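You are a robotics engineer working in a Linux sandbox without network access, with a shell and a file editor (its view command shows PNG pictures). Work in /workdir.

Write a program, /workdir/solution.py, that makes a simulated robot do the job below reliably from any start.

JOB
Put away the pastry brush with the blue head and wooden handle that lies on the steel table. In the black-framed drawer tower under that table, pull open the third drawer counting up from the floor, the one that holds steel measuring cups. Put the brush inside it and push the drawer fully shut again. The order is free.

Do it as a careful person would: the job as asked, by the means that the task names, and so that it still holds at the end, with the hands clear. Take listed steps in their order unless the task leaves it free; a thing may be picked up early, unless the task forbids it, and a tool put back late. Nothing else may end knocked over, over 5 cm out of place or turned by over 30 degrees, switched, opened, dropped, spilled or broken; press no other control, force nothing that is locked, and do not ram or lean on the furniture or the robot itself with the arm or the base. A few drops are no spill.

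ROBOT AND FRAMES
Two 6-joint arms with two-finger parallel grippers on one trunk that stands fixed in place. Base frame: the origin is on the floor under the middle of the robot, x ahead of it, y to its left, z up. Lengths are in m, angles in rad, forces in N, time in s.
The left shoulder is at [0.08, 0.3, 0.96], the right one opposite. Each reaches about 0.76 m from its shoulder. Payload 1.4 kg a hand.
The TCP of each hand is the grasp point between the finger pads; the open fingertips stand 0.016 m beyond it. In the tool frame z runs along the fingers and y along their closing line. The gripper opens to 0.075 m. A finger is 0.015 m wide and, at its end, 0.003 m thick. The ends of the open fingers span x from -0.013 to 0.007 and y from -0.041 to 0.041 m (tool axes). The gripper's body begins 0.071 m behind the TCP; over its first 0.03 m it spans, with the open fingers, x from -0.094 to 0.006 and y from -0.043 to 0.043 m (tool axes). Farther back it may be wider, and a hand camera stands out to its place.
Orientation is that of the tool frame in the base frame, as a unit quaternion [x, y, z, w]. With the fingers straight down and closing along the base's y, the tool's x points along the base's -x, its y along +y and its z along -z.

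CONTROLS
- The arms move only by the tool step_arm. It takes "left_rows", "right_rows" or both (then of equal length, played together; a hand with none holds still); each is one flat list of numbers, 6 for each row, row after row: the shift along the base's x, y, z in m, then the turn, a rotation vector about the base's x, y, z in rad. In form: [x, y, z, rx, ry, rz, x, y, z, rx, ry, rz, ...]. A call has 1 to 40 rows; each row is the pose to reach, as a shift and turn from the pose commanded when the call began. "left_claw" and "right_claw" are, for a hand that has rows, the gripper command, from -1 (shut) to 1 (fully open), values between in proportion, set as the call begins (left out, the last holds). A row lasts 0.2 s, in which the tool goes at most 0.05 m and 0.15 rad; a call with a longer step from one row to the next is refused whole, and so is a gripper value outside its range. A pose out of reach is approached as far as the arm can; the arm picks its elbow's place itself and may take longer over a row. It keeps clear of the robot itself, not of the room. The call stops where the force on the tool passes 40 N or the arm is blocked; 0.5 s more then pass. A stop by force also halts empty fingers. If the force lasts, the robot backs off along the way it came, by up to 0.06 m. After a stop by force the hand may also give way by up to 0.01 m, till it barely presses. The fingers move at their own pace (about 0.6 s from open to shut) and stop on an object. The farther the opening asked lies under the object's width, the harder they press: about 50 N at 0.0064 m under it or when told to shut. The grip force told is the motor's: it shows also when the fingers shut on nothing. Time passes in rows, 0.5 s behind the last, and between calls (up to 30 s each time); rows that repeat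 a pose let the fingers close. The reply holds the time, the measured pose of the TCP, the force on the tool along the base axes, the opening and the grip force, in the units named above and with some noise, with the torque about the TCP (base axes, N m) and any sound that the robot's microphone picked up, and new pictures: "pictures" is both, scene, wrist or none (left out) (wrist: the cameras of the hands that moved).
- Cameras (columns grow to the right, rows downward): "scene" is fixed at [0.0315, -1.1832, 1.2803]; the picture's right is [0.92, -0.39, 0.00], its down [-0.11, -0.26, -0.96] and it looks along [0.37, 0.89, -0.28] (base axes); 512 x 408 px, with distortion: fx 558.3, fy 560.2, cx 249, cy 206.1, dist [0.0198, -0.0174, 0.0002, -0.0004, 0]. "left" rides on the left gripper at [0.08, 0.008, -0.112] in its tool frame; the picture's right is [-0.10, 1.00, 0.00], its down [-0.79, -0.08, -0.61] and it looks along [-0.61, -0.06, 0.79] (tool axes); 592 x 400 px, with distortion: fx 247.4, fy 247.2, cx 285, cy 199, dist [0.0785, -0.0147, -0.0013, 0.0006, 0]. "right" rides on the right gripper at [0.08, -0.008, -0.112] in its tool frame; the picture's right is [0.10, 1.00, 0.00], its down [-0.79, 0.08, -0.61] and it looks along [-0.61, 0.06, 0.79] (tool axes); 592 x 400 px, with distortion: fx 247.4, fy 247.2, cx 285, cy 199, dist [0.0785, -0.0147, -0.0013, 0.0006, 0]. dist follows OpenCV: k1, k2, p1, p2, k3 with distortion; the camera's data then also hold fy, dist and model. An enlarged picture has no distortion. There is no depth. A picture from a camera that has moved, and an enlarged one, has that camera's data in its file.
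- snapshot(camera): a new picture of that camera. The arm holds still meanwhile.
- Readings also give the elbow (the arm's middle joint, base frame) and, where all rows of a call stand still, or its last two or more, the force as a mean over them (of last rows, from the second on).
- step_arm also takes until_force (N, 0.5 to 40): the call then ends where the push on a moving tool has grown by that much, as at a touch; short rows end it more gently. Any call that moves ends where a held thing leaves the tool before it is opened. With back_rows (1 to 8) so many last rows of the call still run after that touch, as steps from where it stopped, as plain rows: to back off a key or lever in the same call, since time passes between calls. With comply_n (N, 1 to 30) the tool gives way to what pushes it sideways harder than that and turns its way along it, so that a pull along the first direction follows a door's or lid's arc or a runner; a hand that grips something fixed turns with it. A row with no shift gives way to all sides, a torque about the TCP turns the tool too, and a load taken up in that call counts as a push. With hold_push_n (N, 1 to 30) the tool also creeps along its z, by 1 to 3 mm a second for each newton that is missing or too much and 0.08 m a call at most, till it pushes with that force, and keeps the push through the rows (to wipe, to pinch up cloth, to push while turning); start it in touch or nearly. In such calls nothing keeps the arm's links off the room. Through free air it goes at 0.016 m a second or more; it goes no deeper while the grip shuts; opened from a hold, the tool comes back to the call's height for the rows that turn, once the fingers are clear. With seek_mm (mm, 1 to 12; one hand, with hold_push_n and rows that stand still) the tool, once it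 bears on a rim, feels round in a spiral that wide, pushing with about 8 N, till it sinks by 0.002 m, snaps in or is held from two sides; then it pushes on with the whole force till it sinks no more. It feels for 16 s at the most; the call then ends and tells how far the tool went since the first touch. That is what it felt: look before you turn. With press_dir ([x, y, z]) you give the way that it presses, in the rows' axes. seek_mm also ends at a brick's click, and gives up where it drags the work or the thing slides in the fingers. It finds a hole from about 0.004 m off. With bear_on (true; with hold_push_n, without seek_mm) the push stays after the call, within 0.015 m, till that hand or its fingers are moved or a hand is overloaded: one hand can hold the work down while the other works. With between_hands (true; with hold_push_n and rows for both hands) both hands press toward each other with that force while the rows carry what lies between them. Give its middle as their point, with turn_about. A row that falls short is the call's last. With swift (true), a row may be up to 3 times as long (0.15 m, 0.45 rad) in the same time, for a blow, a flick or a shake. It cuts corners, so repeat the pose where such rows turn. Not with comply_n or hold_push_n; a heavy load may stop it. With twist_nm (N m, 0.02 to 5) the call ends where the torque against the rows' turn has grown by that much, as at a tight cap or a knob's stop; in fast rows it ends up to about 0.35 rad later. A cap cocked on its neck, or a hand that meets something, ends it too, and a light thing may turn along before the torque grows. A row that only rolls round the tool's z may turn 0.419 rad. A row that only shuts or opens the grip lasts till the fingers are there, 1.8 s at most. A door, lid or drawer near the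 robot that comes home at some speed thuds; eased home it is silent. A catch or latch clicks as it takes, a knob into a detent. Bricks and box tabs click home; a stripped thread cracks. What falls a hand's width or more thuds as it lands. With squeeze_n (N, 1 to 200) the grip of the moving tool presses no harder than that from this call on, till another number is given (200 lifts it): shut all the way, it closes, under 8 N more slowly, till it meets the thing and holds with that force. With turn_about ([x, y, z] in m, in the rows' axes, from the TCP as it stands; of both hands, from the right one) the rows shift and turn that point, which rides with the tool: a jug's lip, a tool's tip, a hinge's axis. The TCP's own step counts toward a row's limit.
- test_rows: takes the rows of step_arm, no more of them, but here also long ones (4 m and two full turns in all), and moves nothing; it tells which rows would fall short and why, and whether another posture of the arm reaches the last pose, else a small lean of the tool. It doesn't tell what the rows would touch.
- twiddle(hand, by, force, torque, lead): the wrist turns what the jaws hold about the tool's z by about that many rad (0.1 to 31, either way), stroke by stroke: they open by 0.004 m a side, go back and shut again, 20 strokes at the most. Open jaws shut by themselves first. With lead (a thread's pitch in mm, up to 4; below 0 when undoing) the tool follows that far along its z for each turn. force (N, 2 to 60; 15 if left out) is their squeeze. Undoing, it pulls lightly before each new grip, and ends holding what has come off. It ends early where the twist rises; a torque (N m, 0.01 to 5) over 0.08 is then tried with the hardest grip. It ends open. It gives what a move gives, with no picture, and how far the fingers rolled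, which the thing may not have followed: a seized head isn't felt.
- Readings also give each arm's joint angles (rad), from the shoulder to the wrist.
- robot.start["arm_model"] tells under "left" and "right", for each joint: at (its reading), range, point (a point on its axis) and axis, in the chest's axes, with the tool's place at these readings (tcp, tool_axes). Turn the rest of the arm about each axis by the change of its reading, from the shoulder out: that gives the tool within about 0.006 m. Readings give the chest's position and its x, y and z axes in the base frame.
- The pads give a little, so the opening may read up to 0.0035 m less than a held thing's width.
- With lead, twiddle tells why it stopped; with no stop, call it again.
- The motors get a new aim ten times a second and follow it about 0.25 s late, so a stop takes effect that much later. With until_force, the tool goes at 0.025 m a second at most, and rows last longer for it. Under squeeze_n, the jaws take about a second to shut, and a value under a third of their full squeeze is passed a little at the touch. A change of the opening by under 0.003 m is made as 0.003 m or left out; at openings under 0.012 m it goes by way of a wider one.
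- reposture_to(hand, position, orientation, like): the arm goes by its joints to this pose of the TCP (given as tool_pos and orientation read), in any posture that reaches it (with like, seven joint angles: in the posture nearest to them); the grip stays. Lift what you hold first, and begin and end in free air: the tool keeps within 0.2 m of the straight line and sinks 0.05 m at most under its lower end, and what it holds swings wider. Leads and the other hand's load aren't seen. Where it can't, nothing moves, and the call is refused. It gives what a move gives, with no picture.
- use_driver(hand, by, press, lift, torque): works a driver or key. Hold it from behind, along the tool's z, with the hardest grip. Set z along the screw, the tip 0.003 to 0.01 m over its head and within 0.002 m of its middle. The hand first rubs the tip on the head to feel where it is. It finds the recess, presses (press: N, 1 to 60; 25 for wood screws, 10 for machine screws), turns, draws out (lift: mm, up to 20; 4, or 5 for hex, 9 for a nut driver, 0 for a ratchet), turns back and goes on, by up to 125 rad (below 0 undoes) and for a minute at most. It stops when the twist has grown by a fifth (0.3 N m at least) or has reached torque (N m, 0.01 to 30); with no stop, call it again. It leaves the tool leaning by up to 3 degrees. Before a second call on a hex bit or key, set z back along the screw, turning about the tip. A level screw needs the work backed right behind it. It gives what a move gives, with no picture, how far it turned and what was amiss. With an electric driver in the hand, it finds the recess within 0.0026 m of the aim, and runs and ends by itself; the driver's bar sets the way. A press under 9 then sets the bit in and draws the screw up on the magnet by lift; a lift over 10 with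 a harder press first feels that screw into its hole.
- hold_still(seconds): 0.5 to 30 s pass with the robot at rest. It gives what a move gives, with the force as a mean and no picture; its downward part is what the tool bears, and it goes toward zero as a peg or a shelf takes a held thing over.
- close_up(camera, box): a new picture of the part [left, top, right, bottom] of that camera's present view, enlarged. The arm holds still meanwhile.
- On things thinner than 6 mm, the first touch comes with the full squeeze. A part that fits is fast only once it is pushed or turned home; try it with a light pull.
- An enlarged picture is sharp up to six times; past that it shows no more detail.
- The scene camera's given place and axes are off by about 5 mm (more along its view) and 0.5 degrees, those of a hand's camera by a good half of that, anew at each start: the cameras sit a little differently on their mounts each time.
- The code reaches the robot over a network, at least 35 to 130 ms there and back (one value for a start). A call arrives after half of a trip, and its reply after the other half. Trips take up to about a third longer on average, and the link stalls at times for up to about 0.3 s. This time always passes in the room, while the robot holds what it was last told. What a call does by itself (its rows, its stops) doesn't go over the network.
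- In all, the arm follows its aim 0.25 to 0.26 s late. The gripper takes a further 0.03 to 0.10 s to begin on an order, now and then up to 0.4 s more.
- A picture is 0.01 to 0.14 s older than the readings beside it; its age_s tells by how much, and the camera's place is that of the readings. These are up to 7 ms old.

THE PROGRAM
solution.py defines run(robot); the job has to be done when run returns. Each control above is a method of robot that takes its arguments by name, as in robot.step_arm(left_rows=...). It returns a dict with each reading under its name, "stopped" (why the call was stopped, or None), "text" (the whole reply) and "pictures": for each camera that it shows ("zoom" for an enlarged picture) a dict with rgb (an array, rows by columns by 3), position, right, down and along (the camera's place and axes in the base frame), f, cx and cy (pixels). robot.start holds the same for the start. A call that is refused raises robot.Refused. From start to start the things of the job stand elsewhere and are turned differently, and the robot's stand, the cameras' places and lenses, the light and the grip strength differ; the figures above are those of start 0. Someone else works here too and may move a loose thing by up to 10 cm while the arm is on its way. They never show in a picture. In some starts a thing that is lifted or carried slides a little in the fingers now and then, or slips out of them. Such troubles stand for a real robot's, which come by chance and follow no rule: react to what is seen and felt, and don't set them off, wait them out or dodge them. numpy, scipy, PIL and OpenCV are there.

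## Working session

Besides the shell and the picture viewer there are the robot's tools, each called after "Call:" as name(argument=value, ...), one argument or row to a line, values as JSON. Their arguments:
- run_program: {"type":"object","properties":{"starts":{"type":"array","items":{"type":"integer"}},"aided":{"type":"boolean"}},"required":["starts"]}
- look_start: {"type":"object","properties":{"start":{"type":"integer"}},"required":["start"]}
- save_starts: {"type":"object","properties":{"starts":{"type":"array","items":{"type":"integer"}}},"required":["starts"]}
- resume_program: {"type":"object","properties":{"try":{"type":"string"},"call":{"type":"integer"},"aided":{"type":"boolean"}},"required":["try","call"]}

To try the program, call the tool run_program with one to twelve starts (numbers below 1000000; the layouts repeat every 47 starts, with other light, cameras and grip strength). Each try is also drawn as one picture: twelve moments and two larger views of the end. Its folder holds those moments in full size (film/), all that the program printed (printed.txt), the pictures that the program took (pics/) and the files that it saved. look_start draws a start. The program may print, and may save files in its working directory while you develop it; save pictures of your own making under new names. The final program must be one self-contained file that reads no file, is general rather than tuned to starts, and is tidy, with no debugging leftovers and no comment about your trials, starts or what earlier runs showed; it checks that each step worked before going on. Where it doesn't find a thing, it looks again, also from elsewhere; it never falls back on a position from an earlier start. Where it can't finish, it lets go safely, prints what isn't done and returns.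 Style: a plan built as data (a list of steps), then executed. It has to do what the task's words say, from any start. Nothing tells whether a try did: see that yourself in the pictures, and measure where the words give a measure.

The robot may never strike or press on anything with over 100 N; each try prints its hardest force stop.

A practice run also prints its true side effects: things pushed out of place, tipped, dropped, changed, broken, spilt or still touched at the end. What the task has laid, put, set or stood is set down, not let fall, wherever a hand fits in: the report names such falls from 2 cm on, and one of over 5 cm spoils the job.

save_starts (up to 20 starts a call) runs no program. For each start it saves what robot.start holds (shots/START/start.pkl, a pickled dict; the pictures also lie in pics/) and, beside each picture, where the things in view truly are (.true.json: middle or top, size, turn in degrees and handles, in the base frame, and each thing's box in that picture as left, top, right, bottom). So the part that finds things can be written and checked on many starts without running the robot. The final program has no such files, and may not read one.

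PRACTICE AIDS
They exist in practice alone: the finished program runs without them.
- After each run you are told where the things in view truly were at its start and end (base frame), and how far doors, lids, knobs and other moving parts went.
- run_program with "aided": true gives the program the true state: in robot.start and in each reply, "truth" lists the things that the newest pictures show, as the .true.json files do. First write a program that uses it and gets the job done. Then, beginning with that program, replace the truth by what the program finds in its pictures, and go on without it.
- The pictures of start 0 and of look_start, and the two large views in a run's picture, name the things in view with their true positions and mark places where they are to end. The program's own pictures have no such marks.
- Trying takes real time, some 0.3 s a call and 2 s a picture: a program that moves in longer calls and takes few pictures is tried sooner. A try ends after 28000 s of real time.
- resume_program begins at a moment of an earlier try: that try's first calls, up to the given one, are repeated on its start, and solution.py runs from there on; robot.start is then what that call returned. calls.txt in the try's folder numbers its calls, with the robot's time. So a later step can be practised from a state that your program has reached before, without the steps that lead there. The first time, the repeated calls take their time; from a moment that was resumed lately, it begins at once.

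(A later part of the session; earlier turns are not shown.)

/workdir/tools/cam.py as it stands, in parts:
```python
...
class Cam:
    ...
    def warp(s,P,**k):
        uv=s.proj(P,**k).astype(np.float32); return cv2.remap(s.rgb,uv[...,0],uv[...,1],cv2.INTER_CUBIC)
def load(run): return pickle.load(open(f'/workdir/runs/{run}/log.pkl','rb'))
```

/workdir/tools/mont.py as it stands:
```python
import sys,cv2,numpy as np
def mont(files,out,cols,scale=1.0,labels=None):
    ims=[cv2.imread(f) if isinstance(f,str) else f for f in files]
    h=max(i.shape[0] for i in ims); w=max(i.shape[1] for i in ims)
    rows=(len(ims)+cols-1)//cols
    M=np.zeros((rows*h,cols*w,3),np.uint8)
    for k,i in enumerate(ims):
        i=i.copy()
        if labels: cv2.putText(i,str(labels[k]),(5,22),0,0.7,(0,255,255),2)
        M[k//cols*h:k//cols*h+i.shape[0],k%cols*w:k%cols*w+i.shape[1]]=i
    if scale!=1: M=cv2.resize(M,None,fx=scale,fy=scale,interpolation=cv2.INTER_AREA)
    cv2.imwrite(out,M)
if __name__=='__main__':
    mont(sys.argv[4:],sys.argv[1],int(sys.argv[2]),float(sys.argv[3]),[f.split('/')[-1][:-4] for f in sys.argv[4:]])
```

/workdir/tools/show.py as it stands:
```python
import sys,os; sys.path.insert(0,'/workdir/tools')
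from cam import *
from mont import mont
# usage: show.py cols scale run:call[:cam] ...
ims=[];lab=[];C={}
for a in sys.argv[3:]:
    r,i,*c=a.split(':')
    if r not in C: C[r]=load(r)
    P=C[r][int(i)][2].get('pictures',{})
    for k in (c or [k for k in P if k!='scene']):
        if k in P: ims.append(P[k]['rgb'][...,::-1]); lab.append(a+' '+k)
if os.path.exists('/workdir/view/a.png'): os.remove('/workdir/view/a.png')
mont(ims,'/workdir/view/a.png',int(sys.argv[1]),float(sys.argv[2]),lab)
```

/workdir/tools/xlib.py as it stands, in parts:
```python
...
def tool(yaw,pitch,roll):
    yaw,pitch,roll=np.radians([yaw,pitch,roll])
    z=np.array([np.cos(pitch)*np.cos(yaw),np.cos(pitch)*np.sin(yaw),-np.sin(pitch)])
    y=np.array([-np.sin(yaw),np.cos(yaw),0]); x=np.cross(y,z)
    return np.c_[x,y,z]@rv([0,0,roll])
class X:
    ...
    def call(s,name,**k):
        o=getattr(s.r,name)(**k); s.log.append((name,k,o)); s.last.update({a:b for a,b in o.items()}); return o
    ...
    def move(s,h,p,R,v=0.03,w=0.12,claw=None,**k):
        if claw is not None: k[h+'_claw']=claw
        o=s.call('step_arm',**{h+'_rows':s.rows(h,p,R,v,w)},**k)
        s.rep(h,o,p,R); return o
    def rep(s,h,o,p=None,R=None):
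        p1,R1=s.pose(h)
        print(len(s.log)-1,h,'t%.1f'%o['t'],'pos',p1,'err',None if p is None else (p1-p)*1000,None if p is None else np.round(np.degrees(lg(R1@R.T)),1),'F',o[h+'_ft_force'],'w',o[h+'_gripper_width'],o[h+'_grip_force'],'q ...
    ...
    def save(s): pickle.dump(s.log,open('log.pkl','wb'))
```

View /workdir/view/b.png

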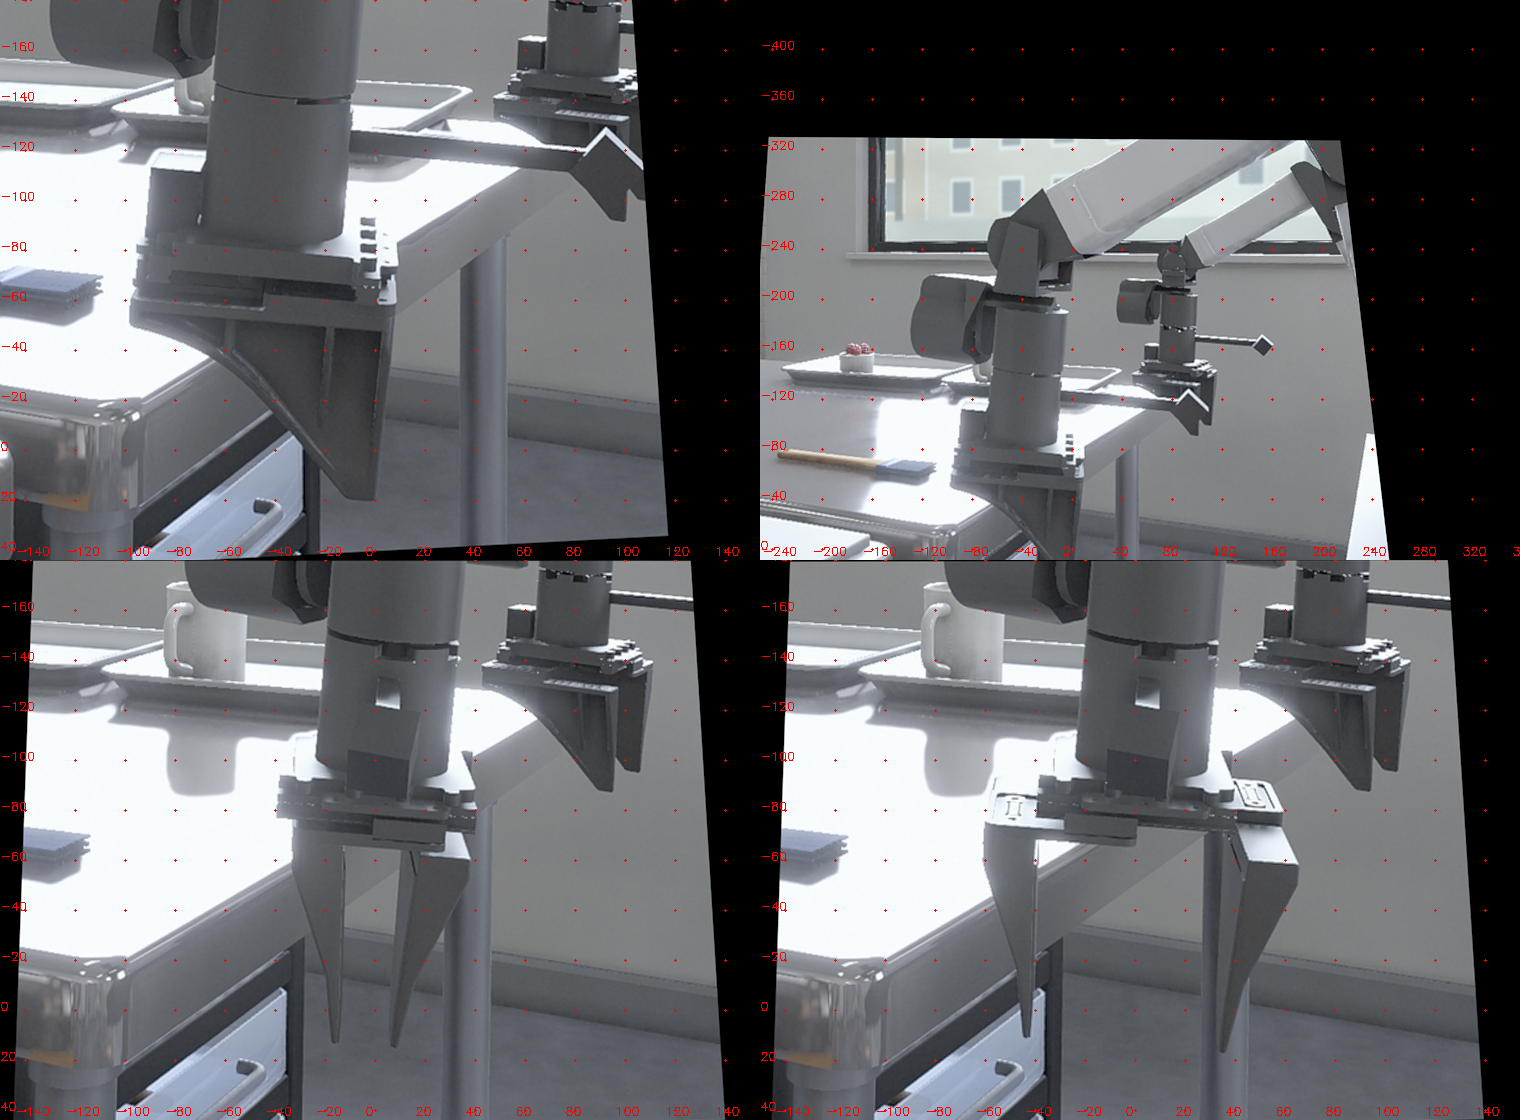

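View /workdir/view/a.png

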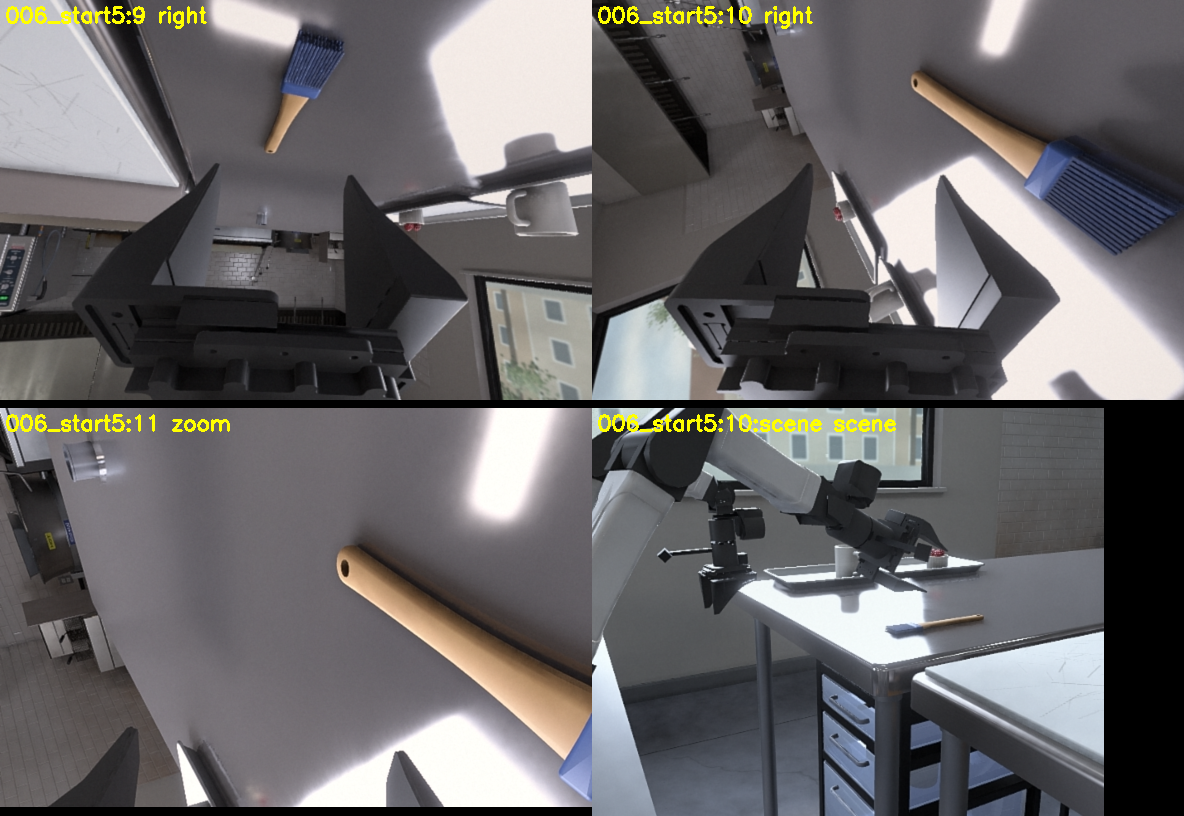

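```bash
cd /workdir; python3 - <<'E'
import sys; sys.path.insert(0,'tools')
from cam import *
ims=[]
for run,i,c0,yaw in(('003_start0',7,[0.577,-0.137],14),('006_start5',9,[0.693,-0.152],180),('006_start5',10,[0.693,-0.152],180)):
    c=Cam(load(run)[i][2]['pictures']['right']); a=np.radians(yaw); u=np.array([np.cos(a),np.sin(a),0]); v=np.array([-u[1],u[0],0])
    V,U=np.meshgrid(np.arange(0.04,-0.04,-0.00025),np.arange(-0.14,0.14,0.00025),indexing='ij')
    im=c.warp(np.r_[c0,0.907]+U[...,None]*u+V[...,None]*v)[...,::-1].copy()
    for x in range(-140,140,10):
        for y in range(-40,40,10): cv2.circle(im,((x+140)*4,(40-y)*4),2 if x%50==0 else 1,(0,0,255),-1)
    ims.append(im)
cv2.imwrite('view/a.png',np.vstack(ims))
E
cat > exp5.py <<'E'
def run(robot):
    x=X(robot)
    def B(): return [t for t in x.last['truth'] if t['name']=='pastry brush' and t['centre'][2]>0.8]
    try:
        x.move('right',[0.42,-0.25,0.99],tool(10,70,0),claw=-1)
        x.move('right',[0.60,-0.19,0.98],tool(12,45,-40))
        R=tool(12,40,-75)
        x.move('right',[0.66,-0.2,0.94],R,pictures='both')
        # stiffness on the bare table
        for k in range(12):
            o=x.call('step_arm',right_rows=[0,0,-0.002,0,0,0,0,0,-0.004,0,0,0]); x.rep('right',o)
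            if o['stopped']: break
        x.move('right',[0.66,-0.2,0.95],R)
        x.move('right',[0.675,-0.152,0.945],R)
        x.move('right',[0.675,-0.152,0.94],R,pictures='both'); print(B())
        o=x.call('step_arm',right_rows=[v for k in range(1,13) for v in(0,0,-0.003*k,0,0,0)],until_force=6,pictures='both'); x.rep('right',o); print(B())
        o=x.call('step_arm',right_rows=[0,0,-0.002,0,0,0,0,0,-0.004,0,0,0]); x.rep('right',o)
        o=x.call('step_arm',right_rows=[v for k in range(1,13) for v in(-0.005*k,-0.001*k,0,0,0,0)],pictures='both'); x.rep('right',o); print(B())
    finally: x.save()
E
cat tools/xlib.py exp5.py > solution.py
```

```text
(no output)
```

View /workdir/view/a.png

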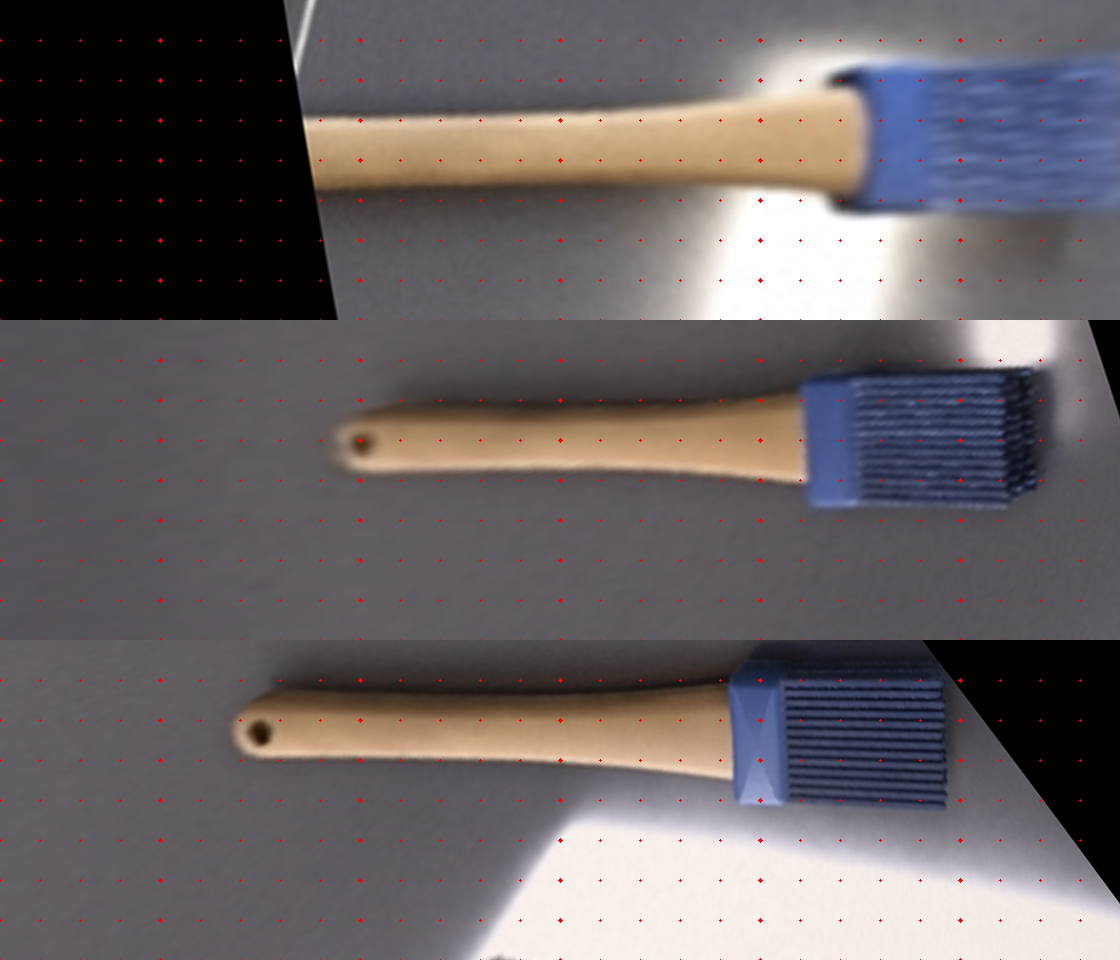

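Call:
run_program(
  starts=[5],
  aided=true,
)

```text
start 5: the program ran to its end; ended at 25 s after 21 calls; force stops 0; side effects: none; picture: runs/007_start5/film.png
truly, at the start (base frame, m): third tower drawer middle [0.8, 0.036, 0.541], slid to 0.0 (shut 0.0, open 0.27); pastry brush middle [0.693, -0.152, 0.906], turned -180.0 degrees; small tray middle [0.72, 0.385, 0.912], turned -93.0 degrees; glass jar middle [0.65, -0.43, 0.58], turned -90.0 degrees
truly, at the end (base frame, m): third tower drawer middle [0.8, 0.036, 0.541], slid to 0.0 (shut 0.0, open 0.27); pastry brush middle [0.693, -0.152, 0.906], turned -180.0 degrees; small tray middle [0.72, 0.385, 0.912], turned -93.0 degrees; pastry brush middle [0.78, -0.014, 0.656], turned 6.0 degrees; mug middle [0.78, 0.326, 0.948], turned -90.0 degrees; fourth tower drawer middle [0.8, 0.036, 0.66], slid to 0.0 (shut 0.0, open 0.27)
truly, parts that move: third tower drawer slides from 0 (shut) to 270 (open) mm: 0 at the start, 0 to 0 on the way, 0 at the end; top tower drawer slides from 0 (shut) to 270 (open) mm: 0 at the start, 0 to 0 on the way, 0 at the end; fourth tower drawer slides from 0 (shut) to 270 (open) mm: 0 at the start, 0 to 0 on the way, 0 at the end
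 pos [ 0.6632 -0.1961  0.9197] err None None F [-0.3, 0.3, 0.9] w 0.0 34.8 q [0.244, 0.714, 0.0, 1.412, 0.131, 1.587, -1.29] None
11 right t12.9 pos [ 0.6635 -0.1959  0.9164] err None None F [1.6, -0.6, 2.1] w 0.0 34.3 q [0.244, 0.719, 0.0, 1.419, 0.115, 1.587, -1.29] None
12 right t13.8 pos [ 0.664  -0.196   0.9134] err None None F [0.8, 1.1, 1.8] w 0.0 34.8 q [0.244, 0.726, 0.0, 1.422, 0.105, 1.587, -1.29] None
13 right t14.8 pos [ 0.6637 -0.196   0.9087] err None None F [0.3, -0.4, 1.6] w 0.0 34.0 q [0.244, 0.731, 0.0, 1.431, 0.094, 1.587, -1.29] None
14 right t15.7 pos [ 0.6633 -0.196   0.9049] err None None F [0.0, 0.6, 2.0] w 0.0 35.0 q [0.244, 0.737, 0.0, 1.44, 0.08, 1.587, -1.29] None
15 right t16.7 pos [ 0.6635 -0.1959  0.9003] err None None F [0.0, 0.3, 2.4] w 0.0 34.9 q [0.244, 0.744, 0.0, 1.447, 0.066, 1.587, -1.29] None
16 right t17.6 pos [ 0.6587 -0.1987  0.9301] err [ -1.3   1.3 -19.9] [-0.5  1.6  0.3] F [-4.3, -0.5, -2.8] w 0.0 34.2 q [0.244, 0.702, 0.0, 1.363, 0.234, 1.593, -1.292] None
17 right t18.6 pos [ 0.6763 -0.1541  0.9622] err [ 1.3 -2.1 17.2] [ 0.4 -1.7  0.3] F [-4.0, -1.2, 0.3] w 0.0 34.6 q [0.319, 0.771, 0.0, 1.155, 0.314, 1.655, -1.244] None
18 right t19.4 pos [ 0.6757 -0.1539  0.9412] err [ 0.7 -1.9  1.2] [-0.1 -0.1 -0.2] F [-4.0, -1.9, 0.9] w 0.0 34.4 q [0.321, 0.803, 0.0, 1.162, 0.305, 1.658, -1.236] None
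[{'name': 'pastry brush', 'centre': [0.693, -0.152, 0.906], 'size': [0.206, 0.036, 0.011], 'yaw': -180.0, 'tilt': 0, 'foot_top_z': [0.9, 0.911], 'handles': [[0.732, -0.152, 0.905]]}]
19 right t20.7 pos [ 0.6745 -0.1535  0.9343] err None None F [-2.6, -0.8, -1.0] w 0.0 34.8 q [0.323, 0.808, 0.0, 1.178, 0.293, 1.658, -1.236] stopped in row 4 (right hand): the force on the tool changed by as much as was asked; the commanded pose now lies on the row's line, as far along as the tool got
[{'name': 'pastry brush', 'centre': [0.693, -0.152, 0.906], 'size': [0.206, 0.036, 0.011], 'yaw': -180.0, 'tilt': 0, 'foot_top_z': [0.9, 0.911], 'handles': [[0.732, -0.152, 0.905]]}]
20 right t21.7 pos [ 0.6742 -0.1535  0.9354] err None None F [-1.3, -1.0, 0.6] w 0.0 34.4 q [0.323, 0.808, 0.0, 1.169, 0.302, 1.662, -1.232] None
21 right t24.6 pos [ 0.6147 -0.1647  0.9276] err None None F [5.6, 0.8, 1.1] w 0.0 34.4 q [0.34, 0.581, 0.0, 1.574, 0.143, 1.67, -1.222] None
[{'name': 'pastry brush', 'centre': [0.693, -0.152, 0.906], 'size': [0.206, 0.036, 0.011], 'yaw': -180.0, 'tilt': 0, 'foot_top_z': [0.9, 0.911], 'handles': [[0.732, -0.152, 0.905]]}]
```

```bash
cd /workdir; head -11 runs/007_start5/printed.txt | cut -c1-200; python3 tools/show.py 3 1 007_start5:3 007_start5:19 007_start5:21 007_start5:3:scene 007_start5:19:scene 007_start5:21:scene
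```

```text
1 right t1.4 pos [ 0.4186 -0.2516  0.9845] err [-1.4 -1.6 -5.5] [-0.1  0.9 -0.6] F [2.6, -0.5, 0.5] w 0.0 34.3 q [0.131, 0.201, 0.0, 1.581, 1.026, 1.557, -0.031] None
2 right t3.5 pos [ 0.5983 -0.1917  0.9856] err [-1.7 -1.7  5.6] [ 0.1 -0.1  0.4] F [0.2, 0.1, 1.4] w 0.0 34.6 q [0.257, 0.52, 0.0, 1.332, 0.503, 1.6, -0.668] None
3 right t5.3 pos [ 0.663  -0.1958  0.9471] err [3.  4.2 7.1] [ 0.4 -0.6  0.6] F [-0.4, 0.7, 1.7] w 0.0 34.5 q [0.244, 0.684, 0.0, 1.349, 0.225, 1.588, -1.29] None
4 right t6.2 pos [ 0.6635 -0.1956  0.9452] err None None F [-1.3, 0.2, 1.7] w 0.0 34.4 q [0.244, 0.688, 0.0, 1.356, 0.209, 1.588, -1.29] None
5 right t7.2 pos [ 0.6633 -0.1962  0.9408] err None None F [-0.4, -0.5, 1.8] w 0.0 34.8 q [0.244, 0.689, 0.0, 1.368, 0.195, 1.587, -1.29] None
6 right t8.1 pos [ 0.6629 -0.1959  0.9363] err None None F [1.1, -0.1, 2.9] w 0.0 34.7 q [0.244, 0.695, 0.0, 1.379, 0.183, 1.588, -1.29] None
7 right t9.1 pos [ 0.6631 -0.1959  0.9323] err None None F [0.3, 1.1, 1.8] w 0.0 34.4 q [0.244, 0.698, 0.0, 1.388, 0.169, 1.587, -1.29] None
8 right t10.0 pos [ 0.6629 -0.1959  0.9273] err None None F [0.2, 0.4, 2.0] w 0.0 34.7 q [0.244, 0.705, 0.0, 1.398, 0.155, 1.587, -1.29] None
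9 right t11.0 pos [ 0.6631 -0.196   0.9241] err None None F [0.4, 0.2, 1.6] w 0.0 34.7 q [0.244, 0.709, 0.0, 1.405, 0.143, 1.587, -1.29] None
10 right t11.9 pos [ 0.6632 -0.1961  0.9197] err None None F [-0.3, 0.3, 0.9] w 0.0 34.8 q [0.244, 0.714, 0.0, 1.412, 0.131, 1.587, -1.29] None
11 right t12.9 pos [ 0.6635 -0.1959  0.9164] err None None F [1.6, -0.6, 2.1] w 0.0 34.3 q [0.244, 0.719, 0.0, 1.419, 0.115, 1.587, -1.29] None
```

View /workdir/view/a.png

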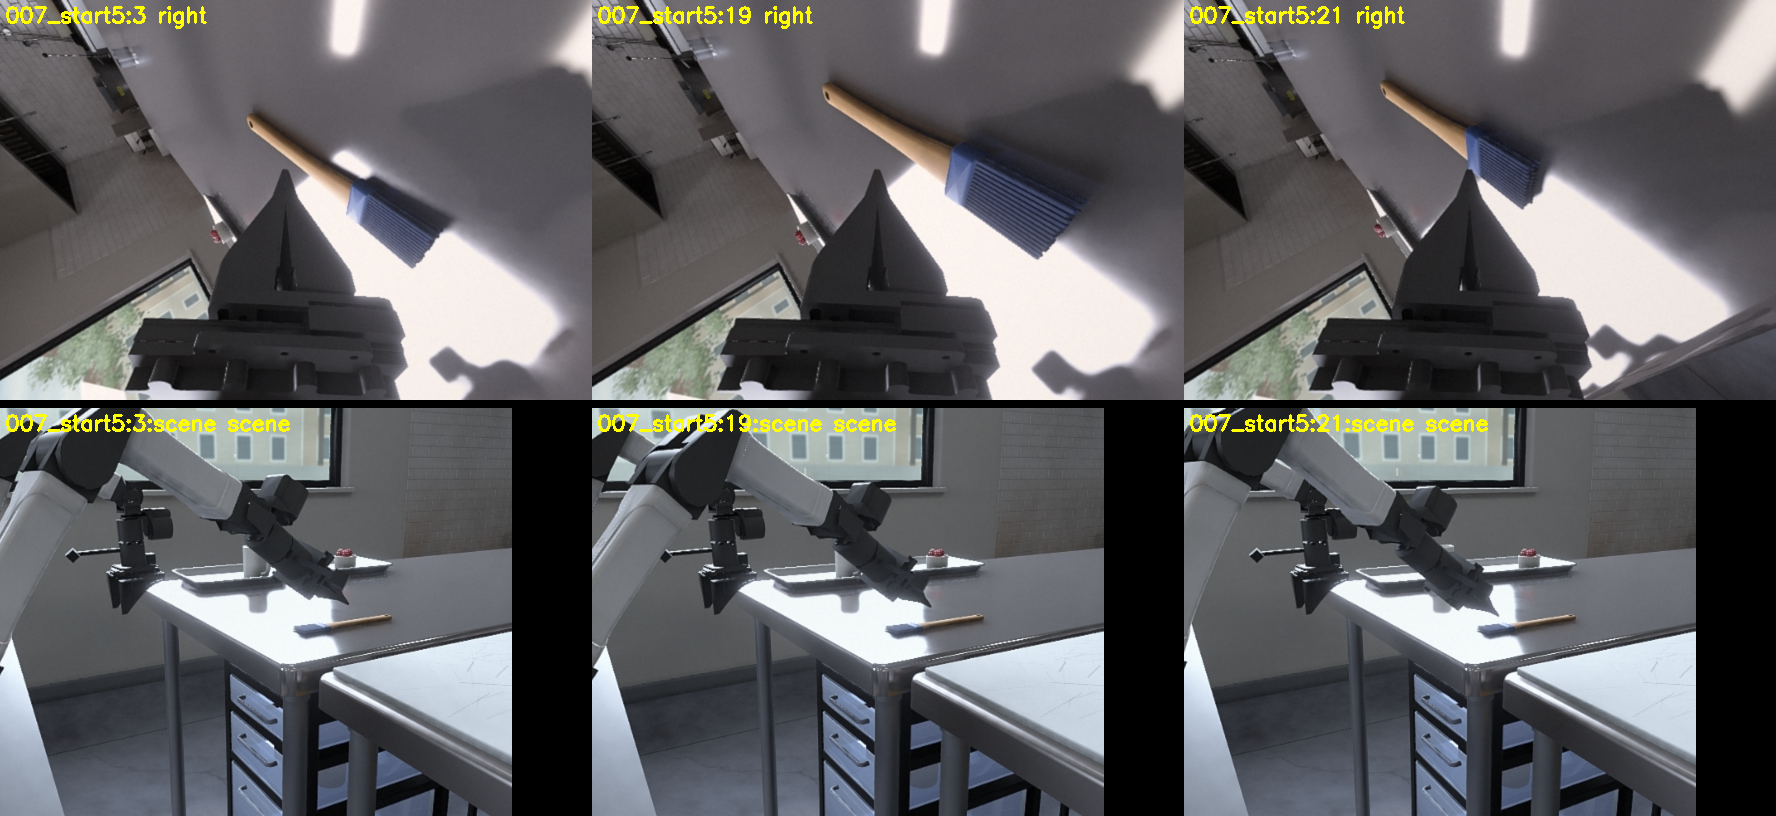

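```bash
cd /workdir; python3 - <<'E'
import sys; sys.path.insert(0,'tools')
from cam import *
from mont import mont
ims=[]
for s in range(0,37,3):
  for h in ('left','right'):
    p=pickle.load(open(f'shots/{s}/start.pkl','rb'))['pictures'][h]
    ims.append(np.hstack([cv2.resize(p['rgb'][150:210,195:245,::-1],None,fx=3,fy=3,interpolation=cv2.INTER_CUBIC),cv2.resize(p['rgb'][150:210,330:380,::-1],None,fx=3,fy=3,interpolation=cv2.INTER_CUBIC)]))
mont(ims[:24],'view/a.png',6)
E
```

```text
(no output)
```

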